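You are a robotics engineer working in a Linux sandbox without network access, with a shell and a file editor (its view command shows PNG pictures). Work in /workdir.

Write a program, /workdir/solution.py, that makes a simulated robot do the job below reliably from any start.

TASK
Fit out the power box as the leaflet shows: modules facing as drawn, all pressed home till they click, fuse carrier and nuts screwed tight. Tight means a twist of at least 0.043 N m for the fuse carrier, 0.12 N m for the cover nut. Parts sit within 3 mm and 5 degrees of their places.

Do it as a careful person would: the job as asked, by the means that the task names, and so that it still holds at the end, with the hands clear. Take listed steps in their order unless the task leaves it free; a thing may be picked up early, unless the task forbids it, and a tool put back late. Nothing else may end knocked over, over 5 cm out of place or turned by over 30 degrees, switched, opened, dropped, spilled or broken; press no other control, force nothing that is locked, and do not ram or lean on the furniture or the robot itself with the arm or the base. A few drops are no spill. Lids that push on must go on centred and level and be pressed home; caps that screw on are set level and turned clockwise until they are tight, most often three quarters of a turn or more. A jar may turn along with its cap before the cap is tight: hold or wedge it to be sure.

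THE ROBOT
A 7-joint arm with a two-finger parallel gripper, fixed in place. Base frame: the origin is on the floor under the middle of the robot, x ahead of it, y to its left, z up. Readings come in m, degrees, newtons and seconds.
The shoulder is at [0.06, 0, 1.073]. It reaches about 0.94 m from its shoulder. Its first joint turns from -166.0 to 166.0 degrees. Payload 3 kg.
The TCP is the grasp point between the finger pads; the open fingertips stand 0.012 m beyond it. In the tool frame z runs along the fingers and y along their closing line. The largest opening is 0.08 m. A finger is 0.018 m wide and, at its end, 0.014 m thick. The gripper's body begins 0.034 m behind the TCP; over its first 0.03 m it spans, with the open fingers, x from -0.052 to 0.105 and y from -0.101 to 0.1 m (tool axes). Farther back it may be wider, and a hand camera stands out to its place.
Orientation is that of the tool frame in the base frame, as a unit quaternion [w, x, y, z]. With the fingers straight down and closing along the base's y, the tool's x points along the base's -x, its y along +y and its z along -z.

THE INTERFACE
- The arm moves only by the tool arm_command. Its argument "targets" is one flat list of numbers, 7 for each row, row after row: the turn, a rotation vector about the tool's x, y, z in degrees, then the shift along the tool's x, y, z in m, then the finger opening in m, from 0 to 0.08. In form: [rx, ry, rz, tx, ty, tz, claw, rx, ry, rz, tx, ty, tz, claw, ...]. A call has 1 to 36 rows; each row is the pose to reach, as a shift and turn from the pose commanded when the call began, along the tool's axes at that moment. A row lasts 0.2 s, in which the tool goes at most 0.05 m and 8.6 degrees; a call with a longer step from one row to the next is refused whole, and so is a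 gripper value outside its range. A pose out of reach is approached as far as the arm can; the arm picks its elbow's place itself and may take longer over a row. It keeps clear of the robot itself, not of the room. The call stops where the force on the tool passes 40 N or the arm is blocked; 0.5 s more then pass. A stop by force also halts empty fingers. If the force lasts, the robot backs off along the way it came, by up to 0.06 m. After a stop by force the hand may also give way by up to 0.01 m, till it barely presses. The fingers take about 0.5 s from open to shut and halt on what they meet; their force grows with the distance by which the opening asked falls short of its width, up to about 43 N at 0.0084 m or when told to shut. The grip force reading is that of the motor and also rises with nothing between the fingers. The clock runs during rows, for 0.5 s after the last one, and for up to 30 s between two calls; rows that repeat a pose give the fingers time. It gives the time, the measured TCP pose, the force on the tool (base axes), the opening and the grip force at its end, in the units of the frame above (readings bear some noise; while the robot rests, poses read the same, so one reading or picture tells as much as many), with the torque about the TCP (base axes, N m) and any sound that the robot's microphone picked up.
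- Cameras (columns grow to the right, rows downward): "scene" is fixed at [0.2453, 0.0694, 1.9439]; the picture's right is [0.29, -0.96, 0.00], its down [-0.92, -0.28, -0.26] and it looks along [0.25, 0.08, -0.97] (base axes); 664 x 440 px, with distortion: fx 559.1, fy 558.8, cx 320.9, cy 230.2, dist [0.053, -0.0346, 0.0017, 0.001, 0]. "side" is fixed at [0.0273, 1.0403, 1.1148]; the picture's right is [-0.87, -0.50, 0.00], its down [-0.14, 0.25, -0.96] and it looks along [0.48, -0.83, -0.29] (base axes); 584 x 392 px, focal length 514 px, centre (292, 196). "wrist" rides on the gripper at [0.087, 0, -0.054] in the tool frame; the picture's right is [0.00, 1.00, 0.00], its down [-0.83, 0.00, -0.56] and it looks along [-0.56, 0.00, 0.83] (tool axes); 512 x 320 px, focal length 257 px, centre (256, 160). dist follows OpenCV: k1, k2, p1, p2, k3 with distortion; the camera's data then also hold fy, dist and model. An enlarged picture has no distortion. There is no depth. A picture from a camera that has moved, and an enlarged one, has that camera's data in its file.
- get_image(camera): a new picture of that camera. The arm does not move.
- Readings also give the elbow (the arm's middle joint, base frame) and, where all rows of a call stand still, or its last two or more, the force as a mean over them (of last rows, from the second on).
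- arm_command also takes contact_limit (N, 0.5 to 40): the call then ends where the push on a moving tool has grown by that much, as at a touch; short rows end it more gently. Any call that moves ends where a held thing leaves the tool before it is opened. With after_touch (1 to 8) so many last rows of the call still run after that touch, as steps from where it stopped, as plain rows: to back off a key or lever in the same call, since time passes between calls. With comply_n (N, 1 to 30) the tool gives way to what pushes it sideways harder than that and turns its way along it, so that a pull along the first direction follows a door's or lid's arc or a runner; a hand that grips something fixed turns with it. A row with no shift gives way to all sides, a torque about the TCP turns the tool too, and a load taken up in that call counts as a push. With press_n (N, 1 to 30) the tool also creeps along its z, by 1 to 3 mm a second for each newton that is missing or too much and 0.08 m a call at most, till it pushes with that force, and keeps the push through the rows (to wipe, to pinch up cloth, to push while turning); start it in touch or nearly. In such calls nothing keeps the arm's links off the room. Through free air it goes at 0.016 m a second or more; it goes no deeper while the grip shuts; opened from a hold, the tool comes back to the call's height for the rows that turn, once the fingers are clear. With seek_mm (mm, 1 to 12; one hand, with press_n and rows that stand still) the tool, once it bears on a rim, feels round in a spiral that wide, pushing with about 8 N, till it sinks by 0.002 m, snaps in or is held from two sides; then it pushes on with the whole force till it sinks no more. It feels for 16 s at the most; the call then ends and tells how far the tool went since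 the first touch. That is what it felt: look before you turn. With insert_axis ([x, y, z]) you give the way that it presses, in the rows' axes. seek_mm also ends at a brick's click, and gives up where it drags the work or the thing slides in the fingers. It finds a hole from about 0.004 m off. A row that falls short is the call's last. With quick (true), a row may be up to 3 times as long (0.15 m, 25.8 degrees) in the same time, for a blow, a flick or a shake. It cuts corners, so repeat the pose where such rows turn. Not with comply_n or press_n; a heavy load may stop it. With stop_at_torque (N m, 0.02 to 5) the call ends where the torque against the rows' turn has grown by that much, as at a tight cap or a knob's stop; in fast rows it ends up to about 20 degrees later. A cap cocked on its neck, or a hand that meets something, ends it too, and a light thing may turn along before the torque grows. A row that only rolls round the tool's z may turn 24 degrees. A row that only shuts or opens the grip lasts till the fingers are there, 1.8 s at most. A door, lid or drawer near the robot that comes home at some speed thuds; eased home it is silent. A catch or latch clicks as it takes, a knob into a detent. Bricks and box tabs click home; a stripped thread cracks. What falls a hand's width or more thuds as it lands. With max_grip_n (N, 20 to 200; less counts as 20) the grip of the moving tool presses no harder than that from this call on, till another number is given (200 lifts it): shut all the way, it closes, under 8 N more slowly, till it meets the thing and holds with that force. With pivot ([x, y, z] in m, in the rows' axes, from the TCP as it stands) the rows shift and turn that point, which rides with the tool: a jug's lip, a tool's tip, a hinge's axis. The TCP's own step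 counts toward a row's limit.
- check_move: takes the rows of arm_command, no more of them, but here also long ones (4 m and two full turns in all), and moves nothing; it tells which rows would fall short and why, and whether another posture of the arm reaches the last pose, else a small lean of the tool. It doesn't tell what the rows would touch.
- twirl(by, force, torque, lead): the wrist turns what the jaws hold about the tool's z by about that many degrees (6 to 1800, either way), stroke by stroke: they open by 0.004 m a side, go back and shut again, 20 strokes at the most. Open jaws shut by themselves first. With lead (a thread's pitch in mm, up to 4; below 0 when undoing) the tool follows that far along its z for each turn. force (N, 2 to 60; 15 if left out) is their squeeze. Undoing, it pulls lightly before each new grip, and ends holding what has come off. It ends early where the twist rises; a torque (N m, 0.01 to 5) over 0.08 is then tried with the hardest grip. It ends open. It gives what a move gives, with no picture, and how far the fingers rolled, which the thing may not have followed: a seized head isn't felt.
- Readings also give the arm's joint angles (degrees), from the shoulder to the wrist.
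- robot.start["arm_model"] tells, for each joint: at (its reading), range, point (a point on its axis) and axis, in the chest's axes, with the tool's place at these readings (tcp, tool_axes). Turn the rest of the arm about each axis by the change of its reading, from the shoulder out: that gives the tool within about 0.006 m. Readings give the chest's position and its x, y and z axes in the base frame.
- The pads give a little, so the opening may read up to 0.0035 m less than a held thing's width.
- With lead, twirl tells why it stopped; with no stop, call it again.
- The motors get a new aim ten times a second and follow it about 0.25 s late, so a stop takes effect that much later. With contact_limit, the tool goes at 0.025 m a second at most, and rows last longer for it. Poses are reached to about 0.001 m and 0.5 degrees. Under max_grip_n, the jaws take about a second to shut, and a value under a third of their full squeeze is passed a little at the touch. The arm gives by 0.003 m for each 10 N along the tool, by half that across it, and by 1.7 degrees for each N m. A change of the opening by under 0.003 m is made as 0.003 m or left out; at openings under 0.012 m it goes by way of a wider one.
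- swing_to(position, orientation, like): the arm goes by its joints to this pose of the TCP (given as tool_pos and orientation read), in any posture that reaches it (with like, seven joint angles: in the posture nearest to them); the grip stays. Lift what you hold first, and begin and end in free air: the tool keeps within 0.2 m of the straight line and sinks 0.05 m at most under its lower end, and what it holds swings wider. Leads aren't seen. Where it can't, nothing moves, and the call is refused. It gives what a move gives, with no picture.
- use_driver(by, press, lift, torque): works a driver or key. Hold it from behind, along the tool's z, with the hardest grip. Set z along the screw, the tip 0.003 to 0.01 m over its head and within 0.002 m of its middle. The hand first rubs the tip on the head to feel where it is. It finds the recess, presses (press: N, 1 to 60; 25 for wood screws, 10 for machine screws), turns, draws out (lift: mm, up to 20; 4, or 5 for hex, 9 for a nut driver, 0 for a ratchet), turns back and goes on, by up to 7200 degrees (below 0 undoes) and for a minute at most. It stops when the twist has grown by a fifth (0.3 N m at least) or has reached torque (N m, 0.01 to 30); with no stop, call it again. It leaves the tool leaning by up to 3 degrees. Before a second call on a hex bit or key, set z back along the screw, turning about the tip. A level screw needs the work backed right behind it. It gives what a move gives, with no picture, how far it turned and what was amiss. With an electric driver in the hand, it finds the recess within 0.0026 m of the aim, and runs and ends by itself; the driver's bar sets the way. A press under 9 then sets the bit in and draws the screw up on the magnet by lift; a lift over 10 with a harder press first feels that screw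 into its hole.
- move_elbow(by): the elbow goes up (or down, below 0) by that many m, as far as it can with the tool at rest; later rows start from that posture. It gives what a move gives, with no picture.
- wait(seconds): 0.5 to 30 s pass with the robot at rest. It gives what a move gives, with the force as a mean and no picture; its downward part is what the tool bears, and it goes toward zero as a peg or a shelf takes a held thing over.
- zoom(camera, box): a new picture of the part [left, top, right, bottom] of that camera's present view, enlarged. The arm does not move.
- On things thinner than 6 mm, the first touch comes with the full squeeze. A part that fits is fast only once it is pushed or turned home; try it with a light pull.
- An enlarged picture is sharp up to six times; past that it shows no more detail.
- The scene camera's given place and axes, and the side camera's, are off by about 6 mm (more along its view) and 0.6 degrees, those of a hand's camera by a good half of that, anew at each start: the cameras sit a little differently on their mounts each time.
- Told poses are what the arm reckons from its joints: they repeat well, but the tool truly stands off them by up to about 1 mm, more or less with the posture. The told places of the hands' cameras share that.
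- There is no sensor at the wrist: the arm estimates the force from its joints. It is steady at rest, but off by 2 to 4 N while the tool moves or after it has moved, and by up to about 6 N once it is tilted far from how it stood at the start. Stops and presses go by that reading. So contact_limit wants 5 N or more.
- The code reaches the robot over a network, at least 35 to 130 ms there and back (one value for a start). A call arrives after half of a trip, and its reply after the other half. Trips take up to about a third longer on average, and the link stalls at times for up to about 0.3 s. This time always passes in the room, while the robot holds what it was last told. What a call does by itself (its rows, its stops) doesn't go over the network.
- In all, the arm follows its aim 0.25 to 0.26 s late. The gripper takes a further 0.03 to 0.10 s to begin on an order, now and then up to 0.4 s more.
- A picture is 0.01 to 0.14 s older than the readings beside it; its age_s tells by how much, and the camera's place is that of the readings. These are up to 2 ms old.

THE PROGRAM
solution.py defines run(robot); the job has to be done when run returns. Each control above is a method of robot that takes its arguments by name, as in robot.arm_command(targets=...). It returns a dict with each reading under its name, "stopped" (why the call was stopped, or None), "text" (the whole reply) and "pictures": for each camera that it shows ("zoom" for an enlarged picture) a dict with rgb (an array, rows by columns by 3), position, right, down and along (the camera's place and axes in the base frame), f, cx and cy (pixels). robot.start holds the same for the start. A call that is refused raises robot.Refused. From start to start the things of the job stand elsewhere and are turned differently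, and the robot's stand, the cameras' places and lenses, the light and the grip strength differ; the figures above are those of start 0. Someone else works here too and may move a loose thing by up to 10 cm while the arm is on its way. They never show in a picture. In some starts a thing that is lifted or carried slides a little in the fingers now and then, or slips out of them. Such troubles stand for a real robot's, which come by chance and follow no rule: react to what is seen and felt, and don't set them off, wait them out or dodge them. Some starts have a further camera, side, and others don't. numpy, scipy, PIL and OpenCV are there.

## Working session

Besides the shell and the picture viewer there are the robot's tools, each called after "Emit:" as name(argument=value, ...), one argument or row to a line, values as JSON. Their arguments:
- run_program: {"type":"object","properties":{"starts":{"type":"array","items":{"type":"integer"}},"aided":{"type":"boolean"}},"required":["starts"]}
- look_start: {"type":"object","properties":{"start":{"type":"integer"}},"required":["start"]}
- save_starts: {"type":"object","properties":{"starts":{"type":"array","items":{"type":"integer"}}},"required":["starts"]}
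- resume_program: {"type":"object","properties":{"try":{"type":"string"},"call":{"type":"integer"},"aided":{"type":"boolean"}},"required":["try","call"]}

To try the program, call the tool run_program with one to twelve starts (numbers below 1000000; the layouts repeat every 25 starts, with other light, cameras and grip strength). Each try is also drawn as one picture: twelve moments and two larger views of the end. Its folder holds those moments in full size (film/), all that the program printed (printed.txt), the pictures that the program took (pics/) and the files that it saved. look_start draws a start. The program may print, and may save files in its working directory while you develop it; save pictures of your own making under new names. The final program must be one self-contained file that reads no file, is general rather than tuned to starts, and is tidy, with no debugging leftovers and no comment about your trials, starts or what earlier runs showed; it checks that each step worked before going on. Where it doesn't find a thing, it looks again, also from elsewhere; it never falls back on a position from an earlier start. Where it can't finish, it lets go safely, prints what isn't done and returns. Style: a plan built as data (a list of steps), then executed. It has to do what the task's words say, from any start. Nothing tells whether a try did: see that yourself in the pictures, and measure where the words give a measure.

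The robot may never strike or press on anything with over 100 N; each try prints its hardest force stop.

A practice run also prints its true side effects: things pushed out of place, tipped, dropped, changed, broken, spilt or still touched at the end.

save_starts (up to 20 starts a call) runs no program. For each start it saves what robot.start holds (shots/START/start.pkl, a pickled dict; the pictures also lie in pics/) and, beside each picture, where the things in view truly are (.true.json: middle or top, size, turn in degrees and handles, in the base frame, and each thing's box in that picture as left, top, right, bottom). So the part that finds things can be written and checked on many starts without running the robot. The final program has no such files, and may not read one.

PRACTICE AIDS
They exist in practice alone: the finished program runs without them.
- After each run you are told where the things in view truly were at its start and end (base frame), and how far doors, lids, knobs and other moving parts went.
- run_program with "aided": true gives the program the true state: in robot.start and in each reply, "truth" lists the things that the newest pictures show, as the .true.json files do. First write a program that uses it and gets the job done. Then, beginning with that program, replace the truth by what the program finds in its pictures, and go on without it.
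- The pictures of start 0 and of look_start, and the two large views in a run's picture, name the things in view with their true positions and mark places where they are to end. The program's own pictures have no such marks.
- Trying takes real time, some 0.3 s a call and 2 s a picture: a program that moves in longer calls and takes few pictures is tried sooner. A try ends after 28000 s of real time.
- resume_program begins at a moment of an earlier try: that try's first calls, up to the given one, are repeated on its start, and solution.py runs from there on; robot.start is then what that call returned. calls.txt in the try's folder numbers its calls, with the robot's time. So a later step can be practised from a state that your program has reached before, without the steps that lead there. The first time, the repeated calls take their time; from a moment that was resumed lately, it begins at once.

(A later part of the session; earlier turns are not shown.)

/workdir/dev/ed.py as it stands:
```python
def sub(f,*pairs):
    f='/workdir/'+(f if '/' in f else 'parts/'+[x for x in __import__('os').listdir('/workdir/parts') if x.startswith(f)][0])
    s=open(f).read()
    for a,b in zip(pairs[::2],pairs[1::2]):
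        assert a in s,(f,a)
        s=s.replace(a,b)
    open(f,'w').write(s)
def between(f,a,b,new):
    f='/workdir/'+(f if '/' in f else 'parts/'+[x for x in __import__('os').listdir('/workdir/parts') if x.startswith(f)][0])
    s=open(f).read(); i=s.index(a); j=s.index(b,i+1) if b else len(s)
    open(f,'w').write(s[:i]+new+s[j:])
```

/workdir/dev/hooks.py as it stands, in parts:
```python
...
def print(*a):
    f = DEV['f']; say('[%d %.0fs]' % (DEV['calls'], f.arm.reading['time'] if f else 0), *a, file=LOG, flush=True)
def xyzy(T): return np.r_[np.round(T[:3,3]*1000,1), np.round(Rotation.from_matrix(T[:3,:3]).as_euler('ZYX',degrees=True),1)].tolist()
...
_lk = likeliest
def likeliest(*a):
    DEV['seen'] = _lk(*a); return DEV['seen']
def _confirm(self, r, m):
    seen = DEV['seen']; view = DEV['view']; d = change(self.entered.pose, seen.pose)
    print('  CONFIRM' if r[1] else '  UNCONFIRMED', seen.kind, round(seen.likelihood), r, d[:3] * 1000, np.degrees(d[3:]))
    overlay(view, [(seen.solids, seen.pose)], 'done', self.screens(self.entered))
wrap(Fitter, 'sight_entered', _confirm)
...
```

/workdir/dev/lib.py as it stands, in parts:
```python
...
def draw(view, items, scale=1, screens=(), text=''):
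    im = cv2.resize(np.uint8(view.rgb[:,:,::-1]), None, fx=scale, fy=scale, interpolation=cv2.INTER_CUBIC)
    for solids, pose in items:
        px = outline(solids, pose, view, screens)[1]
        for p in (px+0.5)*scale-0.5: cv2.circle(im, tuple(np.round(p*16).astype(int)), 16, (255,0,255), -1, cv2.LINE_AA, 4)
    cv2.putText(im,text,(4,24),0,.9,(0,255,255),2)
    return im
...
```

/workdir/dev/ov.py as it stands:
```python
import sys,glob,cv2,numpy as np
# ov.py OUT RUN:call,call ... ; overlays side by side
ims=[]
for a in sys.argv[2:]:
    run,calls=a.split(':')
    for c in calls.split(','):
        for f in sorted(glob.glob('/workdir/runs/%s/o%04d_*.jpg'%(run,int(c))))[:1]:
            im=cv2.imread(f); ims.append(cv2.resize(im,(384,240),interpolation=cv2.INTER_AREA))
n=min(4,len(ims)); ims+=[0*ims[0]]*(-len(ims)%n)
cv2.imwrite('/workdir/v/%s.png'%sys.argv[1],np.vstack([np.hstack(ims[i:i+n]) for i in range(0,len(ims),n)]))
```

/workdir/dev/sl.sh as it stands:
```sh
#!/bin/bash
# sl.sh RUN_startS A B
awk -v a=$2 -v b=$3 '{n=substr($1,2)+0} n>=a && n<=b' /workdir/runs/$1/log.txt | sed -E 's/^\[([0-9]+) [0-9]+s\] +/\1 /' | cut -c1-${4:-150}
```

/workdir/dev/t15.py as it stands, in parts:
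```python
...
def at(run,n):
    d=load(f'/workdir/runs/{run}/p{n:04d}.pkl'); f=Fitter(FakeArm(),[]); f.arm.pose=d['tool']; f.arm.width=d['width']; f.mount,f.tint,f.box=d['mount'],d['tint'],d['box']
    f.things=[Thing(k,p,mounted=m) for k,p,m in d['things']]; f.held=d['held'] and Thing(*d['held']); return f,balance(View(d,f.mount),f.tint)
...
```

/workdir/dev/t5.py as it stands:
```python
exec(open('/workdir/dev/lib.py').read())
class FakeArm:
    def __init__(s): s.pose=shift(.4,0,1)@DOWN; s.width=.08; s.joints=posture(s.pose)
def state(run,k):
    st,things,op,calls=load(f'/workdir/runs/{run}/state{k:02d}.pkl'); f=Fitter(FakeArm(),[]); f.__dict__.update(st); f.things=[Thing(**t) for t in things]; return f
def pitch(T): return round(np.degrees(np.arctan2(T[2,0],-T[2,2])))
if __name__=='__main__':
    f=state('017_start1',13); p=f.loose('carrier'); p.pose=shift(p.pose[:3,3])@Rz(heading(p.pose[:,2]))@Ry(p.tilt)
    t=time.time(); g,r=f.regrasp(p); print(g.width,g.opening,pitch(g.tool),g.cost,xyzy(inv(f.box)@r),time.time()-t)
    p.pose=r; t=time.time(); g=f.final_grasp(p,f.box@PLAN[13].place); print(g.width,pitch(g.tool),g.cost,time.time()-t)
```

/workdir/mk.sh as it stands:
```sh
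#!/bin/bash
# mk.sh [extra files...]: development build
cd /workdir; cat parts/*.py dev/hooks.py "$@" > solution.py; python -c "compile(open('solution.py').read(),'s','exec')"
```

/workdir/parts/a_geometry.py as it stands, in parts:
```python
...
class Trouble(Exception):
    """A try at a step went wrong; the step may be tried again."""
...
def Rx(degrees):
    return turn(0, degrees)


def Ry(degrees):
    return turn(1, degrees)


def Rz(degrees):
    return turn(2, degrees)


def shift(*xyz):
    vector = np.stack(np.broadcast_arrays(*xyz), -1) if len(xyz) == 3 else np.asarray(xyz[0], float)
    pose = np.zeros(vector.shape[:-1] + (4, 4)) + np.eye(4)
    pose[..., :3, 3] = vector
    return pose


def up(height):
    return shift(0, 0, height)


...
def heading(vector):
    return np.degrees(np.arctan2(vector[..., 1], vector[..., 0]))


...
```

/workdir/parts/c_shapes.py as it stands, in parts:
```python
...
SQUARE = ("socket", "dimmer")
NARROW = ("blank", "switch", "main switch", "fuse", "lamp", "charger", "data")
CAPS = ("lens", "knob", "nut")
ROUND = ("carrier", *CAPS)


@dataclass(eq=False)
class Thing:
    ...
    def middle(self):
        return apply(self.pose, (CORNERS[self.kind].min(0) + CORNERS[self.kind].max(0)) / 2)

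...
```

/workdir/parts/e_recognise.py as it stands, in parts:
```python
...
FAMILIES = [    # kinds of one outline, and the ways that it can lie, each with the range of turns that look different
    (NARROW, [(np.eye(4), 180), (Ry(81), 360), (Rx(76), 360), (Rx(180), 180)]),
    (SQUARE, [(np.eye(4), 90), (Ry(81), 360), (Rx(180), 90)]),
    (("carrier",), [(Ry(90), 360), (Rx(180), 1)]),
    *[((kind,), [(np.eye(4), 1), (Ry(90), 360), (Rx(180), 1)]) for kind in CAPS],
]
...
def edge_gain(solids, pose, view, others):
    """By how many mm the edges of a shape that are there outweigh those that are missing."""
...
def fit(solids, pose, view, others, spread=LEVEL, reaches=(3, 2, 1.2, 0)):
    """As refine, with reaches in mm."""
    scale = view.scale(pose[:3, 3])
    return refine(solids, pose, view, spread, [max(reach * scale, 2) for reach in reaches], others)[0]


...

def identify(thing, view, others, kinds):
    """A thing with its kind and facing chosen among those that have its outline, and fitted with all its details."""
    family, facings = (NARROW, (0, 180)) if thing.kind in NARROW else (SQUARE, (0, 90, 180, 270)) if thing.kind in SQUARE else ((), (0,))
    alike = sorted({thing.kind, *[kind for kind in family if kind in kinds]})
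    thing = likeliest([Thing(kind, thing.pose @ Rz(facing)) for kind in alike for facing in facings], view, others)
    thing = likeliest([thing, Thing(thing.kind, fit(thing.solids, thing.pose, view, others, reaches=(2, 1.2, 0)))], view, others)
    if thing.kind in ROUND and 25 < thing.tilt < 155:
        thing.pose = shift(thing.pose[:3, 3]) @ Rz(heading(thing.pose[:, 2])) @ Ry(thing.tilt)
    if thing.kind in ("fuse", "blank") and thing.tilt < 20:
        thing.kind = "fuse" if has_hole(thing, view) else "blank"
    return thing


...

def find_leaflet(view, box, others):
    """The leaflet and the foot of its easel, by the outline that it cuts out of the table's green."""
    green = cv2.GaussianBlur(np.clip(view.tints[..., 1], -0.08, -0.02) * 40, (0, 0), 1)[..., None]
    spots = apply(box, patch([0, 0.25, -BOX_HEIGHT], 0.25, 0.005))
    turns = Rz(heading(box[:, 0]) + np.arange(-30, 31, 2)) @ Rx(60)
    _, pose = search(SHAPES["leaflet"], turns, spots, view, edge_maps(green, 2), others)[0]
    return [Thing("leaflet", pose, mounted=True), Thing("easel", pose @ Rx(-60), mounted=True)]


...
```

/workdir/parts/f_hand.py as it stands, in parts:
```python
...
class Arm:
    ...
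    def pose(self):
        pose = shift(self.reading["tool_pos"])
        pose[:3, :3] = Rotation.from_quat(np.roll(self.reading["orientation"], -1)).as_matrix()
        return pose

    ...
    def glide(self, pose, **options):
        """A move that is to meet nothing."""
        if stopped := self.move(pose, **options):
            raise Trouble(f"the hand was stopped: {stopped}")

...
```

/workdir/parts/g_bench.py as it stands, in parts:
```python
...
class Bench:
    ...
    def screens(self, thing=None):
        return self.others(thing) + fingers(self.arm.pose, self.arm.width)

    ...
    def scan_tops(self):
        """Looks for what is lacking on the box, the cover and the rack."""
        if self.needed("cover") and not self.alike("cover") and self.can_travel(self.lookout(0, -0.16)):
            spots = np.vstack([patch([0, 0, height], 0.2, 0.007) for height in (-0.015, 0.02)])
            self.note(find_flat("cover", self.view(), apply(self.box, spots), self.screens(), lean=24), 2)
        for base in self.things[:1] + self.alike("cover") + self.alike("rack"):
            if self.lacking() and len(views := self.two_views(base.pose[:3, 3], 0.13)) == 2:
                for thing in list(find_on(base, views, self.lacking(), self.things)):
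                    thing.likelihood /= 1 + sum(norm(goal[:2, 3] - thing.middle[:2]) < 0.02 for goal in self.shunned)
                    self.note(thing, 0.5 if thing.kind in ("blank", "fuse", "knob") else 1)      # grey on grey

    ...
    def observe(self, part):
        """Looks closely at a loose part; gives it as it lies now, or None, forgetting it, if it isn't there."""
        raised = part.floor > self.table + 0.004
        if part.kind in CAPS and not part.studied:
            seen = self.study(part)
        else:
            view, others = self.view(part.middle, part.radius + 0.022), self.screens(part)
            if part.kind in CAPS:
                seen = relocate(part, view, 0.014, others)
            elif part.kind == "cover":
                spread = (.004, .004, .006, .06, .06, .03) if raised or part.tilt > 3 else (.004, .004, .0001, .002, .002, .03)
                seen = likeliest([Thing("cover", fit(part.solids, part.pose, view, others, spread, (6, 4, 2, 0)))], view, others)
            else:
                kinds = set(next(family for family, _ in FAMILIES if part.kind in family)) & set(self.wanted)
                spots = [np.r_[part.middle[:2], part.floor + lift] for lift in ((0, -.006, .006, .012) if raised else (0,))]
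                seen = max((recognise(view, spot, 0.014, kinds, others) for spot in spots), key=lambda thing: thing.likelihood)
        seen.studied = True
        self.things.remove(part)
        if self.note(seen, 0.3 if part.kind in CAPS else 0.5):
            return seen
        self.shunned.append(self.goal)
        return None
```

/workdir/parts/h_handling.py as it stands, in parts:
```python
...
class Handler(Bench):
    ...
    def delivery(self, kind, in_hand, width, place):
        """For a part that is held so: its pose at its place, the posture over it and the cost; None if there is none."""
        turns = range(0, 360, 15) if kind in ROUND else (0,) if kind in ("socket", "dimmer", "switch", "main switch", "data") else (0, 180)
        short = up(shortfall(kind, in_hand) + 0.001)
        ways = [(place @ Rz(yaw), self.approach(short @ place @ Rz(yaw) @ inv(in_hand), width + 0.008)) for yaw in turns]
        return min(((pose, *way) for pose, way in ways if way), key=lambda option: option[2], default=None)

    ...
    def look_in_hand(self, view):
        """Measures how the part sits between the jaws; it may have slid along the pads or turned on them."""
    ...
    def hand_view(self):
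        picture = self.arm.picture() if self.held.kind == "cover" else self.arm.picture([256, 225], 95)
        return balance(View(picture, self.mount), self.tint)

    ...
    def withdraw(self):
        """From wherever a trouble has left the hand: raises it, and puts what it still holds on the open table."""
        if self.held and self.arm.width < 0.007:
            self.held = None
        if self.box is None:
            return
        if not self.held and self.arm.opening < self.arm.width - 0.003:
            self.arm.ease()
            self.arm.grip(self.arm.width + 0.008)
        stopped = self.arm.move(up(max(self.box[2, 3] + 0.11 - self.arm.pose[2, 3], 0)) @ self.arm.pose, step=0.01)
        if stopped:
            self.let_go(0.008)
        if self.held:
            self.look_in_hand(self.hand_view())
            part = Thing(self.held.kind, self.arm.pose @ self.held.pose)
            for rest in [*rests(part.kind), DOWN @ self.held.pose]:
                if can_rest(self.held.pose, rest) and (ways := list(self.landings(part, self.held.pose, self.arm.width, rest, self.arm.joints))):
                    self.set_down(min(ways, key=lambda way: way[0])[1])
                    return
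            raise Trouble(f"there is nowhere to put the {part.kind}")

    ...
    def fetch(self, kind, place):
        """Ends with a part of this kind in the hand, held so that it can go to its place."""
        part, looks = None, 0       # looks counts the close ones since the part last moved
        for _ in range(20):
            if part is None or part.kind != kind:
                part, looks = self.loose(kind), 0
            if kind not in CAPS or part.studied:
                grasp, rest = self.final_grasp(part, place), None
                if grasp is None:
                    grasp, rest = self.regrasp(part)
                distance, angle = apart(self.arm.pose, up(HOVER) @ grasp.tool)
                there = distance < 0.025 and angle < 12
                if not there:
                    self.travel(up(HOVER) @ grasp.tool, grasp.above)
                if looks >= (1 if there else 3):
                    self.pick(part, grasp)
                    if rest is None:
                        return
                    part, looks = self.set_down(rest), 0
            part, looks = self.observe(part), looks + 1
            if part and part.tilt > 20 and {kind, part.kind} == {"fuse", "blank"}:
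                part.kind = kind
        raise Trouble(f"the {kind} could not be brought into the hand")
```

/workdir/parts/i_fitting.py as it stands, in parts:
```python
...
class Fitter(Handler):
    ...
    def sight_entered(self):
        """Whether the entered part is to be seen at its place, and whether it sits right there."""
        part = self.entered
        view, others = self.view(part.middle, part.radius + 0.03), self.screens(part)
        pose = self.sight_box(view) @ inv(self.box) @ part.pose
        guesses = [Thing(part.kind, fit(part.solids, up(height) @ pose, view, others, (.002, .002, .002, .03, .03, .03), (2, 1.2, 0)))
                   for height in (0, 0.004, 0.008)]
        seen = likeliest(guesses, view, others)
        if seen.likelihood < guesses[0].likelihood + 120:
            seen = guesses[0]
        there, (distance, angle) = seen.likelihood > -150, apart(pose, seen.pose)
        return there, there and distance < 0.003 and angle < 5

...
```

```bash
cd /workdir; cat > /tmp/e.py <<'E'
exec(open('/workdir/dev/ed.py').read())
sub('c_','''ROUND = ("carrier", *CAPS)
''','''ROUND = ("carrier", *CAPS)
FACINGS = {**dict.fromkeys(SQUARE, (0, 90, 180, 270)), **dict.fromkeys(("switch", "main switch", "data"), (0, 180))}    # unlike turns
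''')
sub('e_','''(("carrier",), [(Ry(90), 360), (Rx(180), 1)]),
    *[((kind,), [(np.eye(4), 1), (Ry(90), 360), (Rx(180), 1)]) for kind in CAPS],''',
'''*[((kind,), [(np.eye(4), 1), (Ry(90), 360), (Rx(180), 1)]) for kind in ROUND],''',
'''    family, facings = (NARROW, (0, 180)) if thing.kind in NARROW else (SQUARE, (0, 90, 180, 270)) if thing.kind in SQUARE else ((), (0,))
    alike = sorted({thing.kind, *[kind for kind in family if kind in kinds]})
    thing = likeliest([Thing(kind, thing.pose @ Rz(facing)) for kind in alike for facing in facings], view, others)
''','''    alike = sorted({thing.kind, *family_of(thing.kind) & set(kinds)})
    thing = likeliest([Thing(kind, thing.pose @ Rz(yaw)) for kind in alike for yaw in FACINGS.get(kind, (0,))], view, others)
''',
'''def identify(thing,''','''def faces_right(thing, view, others):
    """Whether no other facing suits a module's markings clearly better."""
    guesses = [Thing(thing.kind, thing.pose @ Rz(yaw)) for yaw in FACINGS.get(thing.kind, (0,))]
    return likeliest(guesses, view, others).likelihood < guesses[0].likelihood + 100


def family_of(kind):
    return next(set(family) for family, _ in FAMILIES if kind in family)


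def identify(thing,''')
sub('g_','''                kinds = set(next(family for family, _ in FAMILIES if part.kind in family)) & set(self.wanted)
''','''                kinds = family_of(part.kind) & set(self.wanted)
''',
'''0.5 if thing.kind in ("blank", "fuse", "knob") else 1)      # grey on grey''','''0.5 if thing.kind in ("blank", "fuse", "knob", *SQUARE) else 1)     # faint on metal''')
sub('h_','''        turns = range(0, 360, 15) if kind in ROUND else (0,) if kind in ("socket", "dimmer", "switch", "main switch", "data") else (0, 180)
''','''        turns = range(0, 360, 15) if kind in ROUND else (0,) if kind in FACINGS else (0, 180)
''',
'''            part, looks = self.observe(part), looks + 1
            if part and part.tilt > 20 and {kind, part.kind} == {"fuse", "blank"}:
                part.kind = kind
''','''            seen = self.observe(part)
            part, looks = seen, looks + 1 if seen and norm(seen.middle - part.middle) < 0.006 else 0
            if part and part.tilt > 20 and {kind, part.kind} == {"fuse", "blank"}:
                part.kind = kind
''','range(20)','range(24)')
sub('i_','''        self.look_in_hand(self.hand_view())
        self.arm.glide(up(step.entry + 0.007)''','''        self.look_in_hand(view := self.hand_view())
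        if not faces_right(Thing(step.kind, self.arm.pose @ self.held.pose), view, self.screens()):
            raise Trouble(f"the {step.kind} faces the wrong way in the hand")
        self.arm.glide(up(step.entry + 0.007)''',
'''there and distance < 0.003 and angle < 5''','''there and distance < 0.003 and angle < 5 and faces_right(seen, view, others)''')
sub('dev/hooks.py','''    DEV['seen'] = _lk(*a); return DEV['seen']
''','''    DEV['seen'] = _lk(*a); return DEV['seen']
_fr = faces_right
def faces_right(*a):
    keep = DEV.get('seen'); r = _fr(*a); DEV['seen'] = keep; return r
''')
E
python /tmp/e.py; dev/sl.sh 029_start22 745 1296 150 | grep  "cover\|WITHD\|touch" | head -50
```

```text
746 touch short by -0.6 [-0.9 -0.7  0.8]
748 picked cover width 11.7 of 12.0 pitch 0 cost 0.2
750 DROP cover [14.2, -36.7, 50.1, -174.7, 0.1, -0.3]
751 cover, try 1: injected drop
751 WITHDRAW None 0.08 [28.4, -35.5, 75.2, 5.4, -0.1, -179.7]
788 saw cover 33590 [56.3, -157.9, -45.0, 178.5, -0.0, 0.0] 
792 STEP 16 cover real 2125
795 saw cover 12640 [54.6, -157.0, -45.0, 178.5, -0.0, 0.0] 
797 touch short by 4.2 [-2.   1.8  6.5]
798 cover, try 2: the jaws missed the cover
798 WITHDRAW None 0.0313 [87.1, -163.0, -14.6, 169.9, -29.8, 179.7]
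824 saw cover 28372 [58.2, -163.4, -45.0, 170.2, -0.0, 0.0] 
837 STEP 16 cover real 2223
842 saw cover 25061 [53.9, -168.0, -45.0, 172.8, -0.0, 0.0] 
912 saw cover 33514 [56.5, -157.1, -45.0, 171.9, -0.0, 0.0] 
944 saw cover 28265 [58.1, -163.2, -45.0, 170.3, -0.0, 0.0] 
962 saw cover 24982 [55.0, -163.5, -45.0, 170.3, -0.0, 0.0] 
1033 saw cover 33790 [56.5, -157.3, -45.0, 171.9, -0.0, 0.0] 
1040 saw cover 7835 [58.5, -157.9, -45.0, 172.8, -0.0, 0.0] 
1042 touch short by 0.4 [0.8 0.1 1.2]
1043 cover, try 3: the jaws missed the cover
1043 WITHDRAW None 0.0329 [90.7, -168.4, -18.1, 164.7, -41.8, 179.6]
1070 saw cover 27175 [54.0, -171.3, -45.0, 165.9, -0.0, 0.0] 
1083 STEP 16 cover real 2747
1088 saw cover 22696 [54.5, -168.0, -45.0, 163.9, -0.0, 0.0] 
1154 saw cover 34048 [56.2, -161.5, -45.0, 165.8, -0.0, 0.0] 
1160 saw cover 11346 [58.3, -161.7, -45.0, 165.8, -0.0, 0.0] 
1162 touch short by 0.5 [-0.9  0.2 -0.4]
1163 cover, try 4: the jaws missed the cover
1163 WITHDRAW None 0.0333 [87.6, -174.9, -19.6, 157.4, -30.1, 179.9]
1189 saw cover 27463 [55.7, -174.7, -45.0, 162.3, 0.0, 0.0] 
1203 STEP 16 cover real 3032
1206 saw cover 6374 [56.5, -172.7, -45.0, 162.8, 0.0, 0.0] 
1208 touch short by 27.8 [-1.3  1.3 -0.5]
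1208 cover, try 5: the hand met something on its way down to the cover
1208 WITHDRAW None 0.0264 [55.9, -172.4, 6.7, -17.3, -15.0, 179.9]
1212 saw cover 27497 [51.3, -184.3, -45.0, 165.8, -0.0, 0.0] 
1246 STEP 16 cover real 3112
1285 saw cover 36452 [53.8, -172.2, -45.0, 164.7, -0.0, 0.0] 
1291 saw cover 13318 [54.9, -172.2, -45.0, 165.6, -0.0, 0.0] 
1293 touch short by 17.3 [-0.5 -0.2 -0.4]
1293 cover, try 6: the hand met something on its way down to the cover
1293 WITHDRAW None 0.036 [54.1, -172.2, -3.8, -14.5, -14.6, -179.6]
1296 Not done: cover, nut, nut
```

```bash
cd /workdir; python dev/ov.py a 029_start22:788,795,824,842,1033,1040,1206,1291; grep "saw cover" runs/029_start22/log.txt | head -3;  dev/sl.sh 029_start22 751 795 120 | head -30
```

```text
[16 21s]    saw cover 35139 [373.4, 57.2, -45.0, -161.3, -0.0, 0.0] 
[52 100s]    saw cover 34667 [373.7, 57.0, -45.0, -161.0, -0.0, 0.0] 
[519 921s]    saw cover 34992 [373.9, 56.5, -45.0, -161.1, -0.0, 0.0] 
751 cover, try 1: injected drop
751 WITHDRAW None 0.08 [28.4, -35.5, 75.2, 5.4, -0.1, -179.7]
755 saw rack 40265 [335.9, -188.8, -17.0, 170.2, -0.0, 0.0] 
756 saw nut 992 [424.8, -204.2, -17.0, 134.6, 0.0, 0.0] 
757 saw nut 935 [380.0, -196.6, -17.0, 135.0, 0.0, 0.0] 
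758 saw nut -690 [296.7, -167.8, -17.0, 134.8, 0.0, 0.0] REJECTED
759 saw nut -731 [247.3, -159.9, -17.0, 134.8, 0.0, 0.0] REJECTED
760 saw nut -538 [127.0, -114.8, -36.2, -104.8, 90.0, 169.0] REJECTED
761 saw nut -446 [169.5, -235.9, -30.1, 134.7, 0.0, -180.0] REJECTED
762 saw nut -366 [-34.1, -204.7, -36.1, -94.8, 89.9, -14.5] REJECTED
763 saw nut -240 [88.4, -163.8, -36.2, -105.4, 90.0, -18.2] REJECTED
764 saw nut -284 [-8.0, -160.5, -36.1, -105.2, 90.0, -21.4] REJECTED
765 saw nut -650 [179.4, -140.2, -44.9, 134.8, 0.0, 0.0] REJECTED
766 saw nut -410 [165.2, -167.2, -30.1, 134.8, 0.0, -180.0] REJECTED
767 saw nut -454 [71.6, -231.9, -30.1, 134.8, 0.0, -180.0] REJECTED
768 saw nut -460 [-34.2, -204.4, -36.1, -97.2, 89.9, -17.7] REJECTED
769 saw nut -481 [124.9, -233.7, -44.9, 134.8, 0.0, 0.0] REJECTED
770 saw nut -487 [35.8, -230.7, -30.1, 134.7, 0.0, -180.0] REJECTED
771 saw nut -566 [135.7, -270.8, -36.1, -110.0, 90.0, 166.6] REJECTED
772 saw nut -384 [164.2, -235.3, -36.1, -115.4, 90.0, -117.4] REJECTED
773 saw nut -465 [73.6, -232.3, -44.9, 134.8, 0.0, 0.0] REJECTED
774 saw nut -480 [-46.3, -128.1, -36.2, -104.2, 90.0, -18.9] REJECTED
775 saw nut -583 [-36.3, -183.4, -30.1, 134.8, 0.0, -180.0] REJECTED
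776 saw nut -227 [-4.2, -159.3, -36.1, -101.9, 89.9, 170.4] REJECTED
777 saw nut -461 [-34.1, -204.5, -36.1, -100.2, 90.0, -20.1] REJECTED
778 saw nut -239 [79.7, -163.2, -36.2, -115.0, 90.0, -16.0] REJECTED
779 saw nut -530 [127.3, -114.9, -36.2, -104.7, 90.0, 167.8] REJECTED
780 saw nut -664 [133.8, -194.5, -36.2, -100.6, 89.9, 166.1] REJECTED
781 saw nut -213 [78.0, -163.0, -36.2, -104.4, 90.0, -20.7] REJECTED
782 saw nut -452 [176.8, -106.5, -36.2, -108.4, 90.0, 164.2] REJECTED
```

View /workdir/v/a.png

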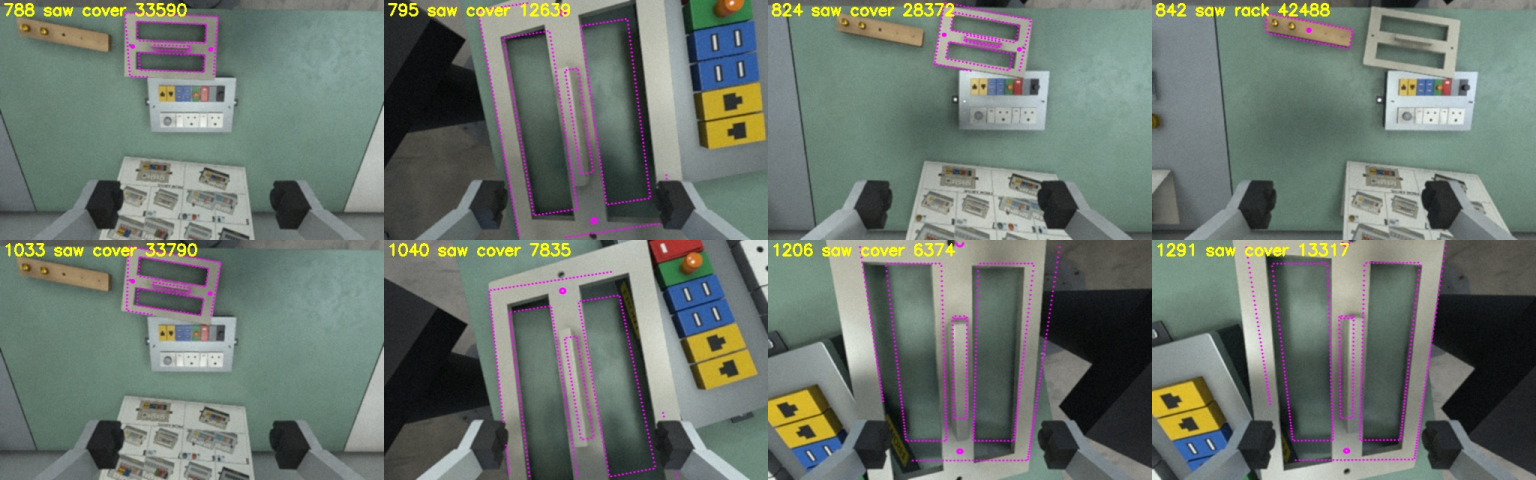

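```bash
cd /workdir; cat > dev/t16.py <<'E'
exec(open('/workdir/dev/t15.py').read().split("if __name__=='__main__':\n  out")[0])
ims=[]
cases=[('029_start22',n) for n in (795,1040,1160,1206,1291)]
for run in sorted(os.listdir('/workdir/runs')):
    if run[:3] in('024','029') and run!='029_start22':
        L=open(f'/workdir/runs/{run}/log.txt').read().split('\n'); last=None
        for l in L:
            if 'saw cover' in l: last=int(re.match(r'\[(\d+) ',l).group(1))
            if 'picked cover' in l: cases.append((run,last))
for run,n in cases:
    f,v=at(run,n); p=f.alike('cover')[0]; o=f.screens(p); t=time.time()
    flat=likeliest([Thing("cover", fit(p.solids, p.pose, v, o, (.004, .004, .0001, .002, .002, .03), (6, 4, 2, 0)))], v, o)
    leans=[shift(p.pose[:3,3]+[0,0,h])@shift(-p.pose[:3,3])@p.pose@Rx(x)@Ry(y) for x,y,h in [(0,0,0),(12,0,.017),(-12,0,.017),(0,9,.019),(0,-9,.019),(20,0,.028),(-20,0,.028)]]
    g=[Thing('cover',fit(p.solids,q,v,o,(.01,.01,.01,.1,.1,.05),(10,7,4,2,0))) for q in leans]
    b=likeliest(g,v,o)
    print(run,n,round(flat.likelihood),round(b.likelihood),xyzy(inv(f.box)@b.pose),[round(x.likelihood/1000) for x in g],round(time.time()-t,1))
    if run=='029_start22': ims.append(draw(v,[(b.solids,b.pose)],1,o,str(n)))
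cv2.imwrite('/workdir/v/a.png',np.hstack([cv2.resize(i,(400,250)) for i in ims]))
E
OMP_NUM_THREADS=1 python dev/t16.py
```

```text
029_start22 795 12640 41337 [56.2, -157.8, -22.1, 178.2, -0.6, -15.8] [11, 17, 41, 41, 31, 19, 41] 12.5
029_start22 1040 7835 36772 [56.7, -157.2, -20.5, 171.7, -2.5, -14.5] [21, 12, 37, 37, 37, 5, 37] 10.9
029_start22 1160 11346 45979 [56.5, -161.8, -18.0, 165.5, -4.2, -15.7] [10, 12, 46, 46, 46, 10, 46] 10.4
029_start22 1206 6374 41024 [54.5, -166.4, -19.1, 164.3, -4.4, -15.8] [11, 6, 22, 5, 12, 12, 41] 12.9
029_start22 1291 13318 35210 [54.8, -172.4, -23.8, 164.4, -3.9, -14.0] [21, 19, 35, 29, 35, 12, 35] 12.5
024_start0 651 16988 17578 [356.1, 184.0, -46.6, -159.9, -0.0, 0.1] [18, -1, 18, 17, 15, -5, -8] 15.4
024_start10 638 15947 16116 [382.9, 33.9, -45.8, 176.1, -0.0, 0.1] [16, -5, -3, 16, 16, -9, -8] 16.1
024_start14 930 16938 17547 [350.0, 57.5, -46.2, 107.3, 0.2, 0.2] [18, 18, -4, 18, 18, -8, -9] 14.6
024_start17 758 17952 17972 [406.9, -25.1, -45.3, -178.4, 0.1, -0.0] [18, 12, 18, 18, 18, -7, -7] 15.5
024_start23 733 13088 13192 [322.5, 20.0, -44.5, -172.9, -0.0, 0.1] [13, -6, 13, 13, -3, -11, -10] 14.7
024_start3 699 17598 17527 [372.8, 41.5, -45.0, -156.2, 0.1, 0.2] [18, -7, 18, 18, 18, -9, -5] 15.6
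024_start5 697 23868 24122 [361.4, 127.4, -45.7, -92.4, -0.1, -0.1] [24, 3, 24, 24, 24, -2, -2] 14.8
024_start9 948 21583 21623 [327.3, 27.9, -44.9, -174.1, -0.1, -0.0] [22, 11, 22, 8, 22, -3, -6] 12.6
029_start18 896 19151 19288 [243.8, 52.0, -45.3, 94.0, 0.0, -0.0] [19, 5, 19, 19, 19, -3, -6] 13.9
029_start18 951 25535 27754 [-55.0, -4.3, 18.8, -169.4, 3.3, -7.9] [28, 10, 28, 28, 19, 6, 1] 14.3
029_start18 961 16382 16438 [-374.4, -126.8, -45.1, -146.3, -0.1, 0.1] [16, 10, 16, 16, 13, -3, -7] 13.8
029_start24 836 15087 15181 [304.7, 30.1, -45.7, -175.8, 0.0, 0.1] [15, 10, -7, 15, 5, -8, -8] 14.3
029_start24 900 21917 23308 [-71.0, -13.2, 20.6, 161.8, 3.8, 4.2] [23, 23, 7, 23, 14, 0, 7] 15.0
029_start24 910 15109 15198 [-375.8, -149.5, -44.9, -158.5, -0.0, 0.2] [15, 15, -5, 15, 10, -2, -6] 13.7
```

View /workdir/v/a.png

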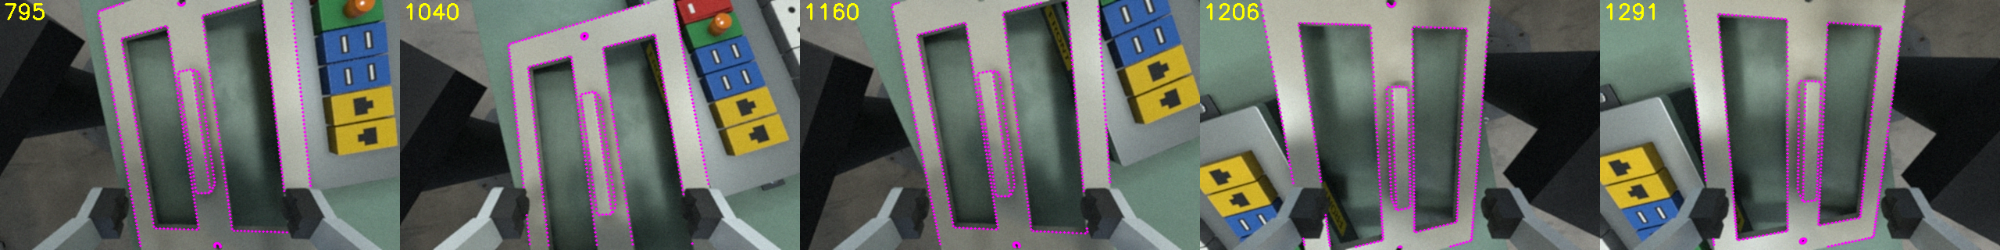

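```bash
cd /workdir; cat > /tmp/e.py <<'E'
exec(open('/workdir/dev/ed.py').read())
sub('e_','''def find_leaflet(''','''def refit_cover(cover, view, others, table):
    """The cover as it lies in a close view: flat on the table at that height, or leaning on something."""
    leans = ((0, 0, 0), (12, 0, .017), (-12, 0, .017), (20, 0, .028), (-20, 0, .028), (0, 9, .019), (0, -9, .019))
    poses = [fit(cover.solids, up(lift) @ cover.pose @ Rx(x) @ Ry(y), view, others, (.01, .01, .01, .1, .1, .05), (10, 7, 4, 2, 0))
             for x, y, lift in leans]
    pose = max(poses, key=lambda pose: edge_gain(cover.solids, pose, view, others))
    if Thing("cover", pose).tilt < 2 and pose[2, 3] < table + 0.004:
        pose = fit(cover.solids, shift(*pose[:2, 3], table) @ Rz(heading(pose[:, 0])), view, others, (.004, .004, .0001, .002, .002, .03))
    return likeliest([Thing("cover", pose)], view, others)


def find_leaflet(''')
between('g_','''                spread = (.004, .004, .006''','''            else:
                kinds = family''','''                seen = refit_cover(part, view, others, self.table)
''')
sub('g_','''        raised = part.floor > self.table + 0.004
''','','''                spots = [np.r_[part.middle[:2], part.floor + lift] for lift in ((0, -.006, .006, .012) if raised else (0,))]
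''','''                lifts = (0, -.006, .006, .012) if part.floor > self.table + 0.004 else (0,)
                spots = [np.r_[part.middle[:2], part.floor + lift] for lift in lifts]
''')
E
python /tmp/e.py; python - <<'E'
s=open('/workdir/dev/t16.py').read()
s=s[:s.index("    flat=likeliest")]+"""    b=refit_cover(p,v,o,f.table); print(run,n,round(b.likelihood),xyzy(inv(f.box)@b.pose),round(time.time()-t,1))
"""
open('/workdir/dev/t17.py','w').write(s)
E
OMP_NUM_THREADS=1 python dev/t17.py; ./mk.sh
```

```text
029_start22 795 32940 [56.2, -157.8, -22.1, 178.2, -0.6, -15.8] 4.9
029_start22 1040 33574 [56.7, -157.2, -20.5, 171.7, -2.5, -14.5] 4.5
029_start22 1160 33764 [56.5, -161.8, -18.0, 165.5, -4.2, -15.7] 4.4
029_start22 1206 31902 [54.5, -166.4, -19.1, 164.3, -4.4, -15.8] 4.7
029_start22 1291 32107 [54.8, -172.4, -23.8, 164.4, -3.9, -14.0] 5.0
024_start0 651 17543 [356.9, 184.4, -46.2, -159.9, -0.2, -0.0] 4.9
024_start10 638 16168 [383.2, 33.9, -45.5, 176.1, -0.1, -0.0] 5.3
024_start14 930 17412 [350.0, 57.5, -45.7, 107.3, 0.1, 0.1] 4.5
024_start17 758 17907 [407.0, -25.1, -44.8, -178.3, 0.1, -0.0] 4.8
024_start23 733 13020 [322.6, 20.1, -44.1, -172.8, 0.2, -0.0] 5.0
024_start3 699 17511 [372.8, 41.6, -44.6, -156.2, 0.1, 0.1] 5.1
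024_start5 697 24071 [361.4, 127.4, -45.6, -92.4, -0.0, -0.1] 4.9
024_start9 948 21502 [327.2, 27.9, -44.6, -174.1, 0.0, 0.0] 4.7
029_start18 896 19261 [243.8, 52.0, -45.3, 94.0, 0.1, 0.1] 4.8
029_start18 951 27738 [-55.0, -4.3, 18.8, -169.4, 3.3, -7.9] 5.2
029_start18 961 16225 [-373.9, -126.5, -44.5, -146.3, -0.1, 0.1] 5.1
029_start24 836 15181 [305.4, 30.1, -45.3, -175.8, -0.1, 0.0] 4.9
029_start24 900 23304 [-71.0, -13.2, 20.6, 161.8, 3.8, 4.2] 5.1
029_start24 910 15077 [-375.5, -149.4, -44.7, -158.5, -0.0, 0.0] 4.3
```

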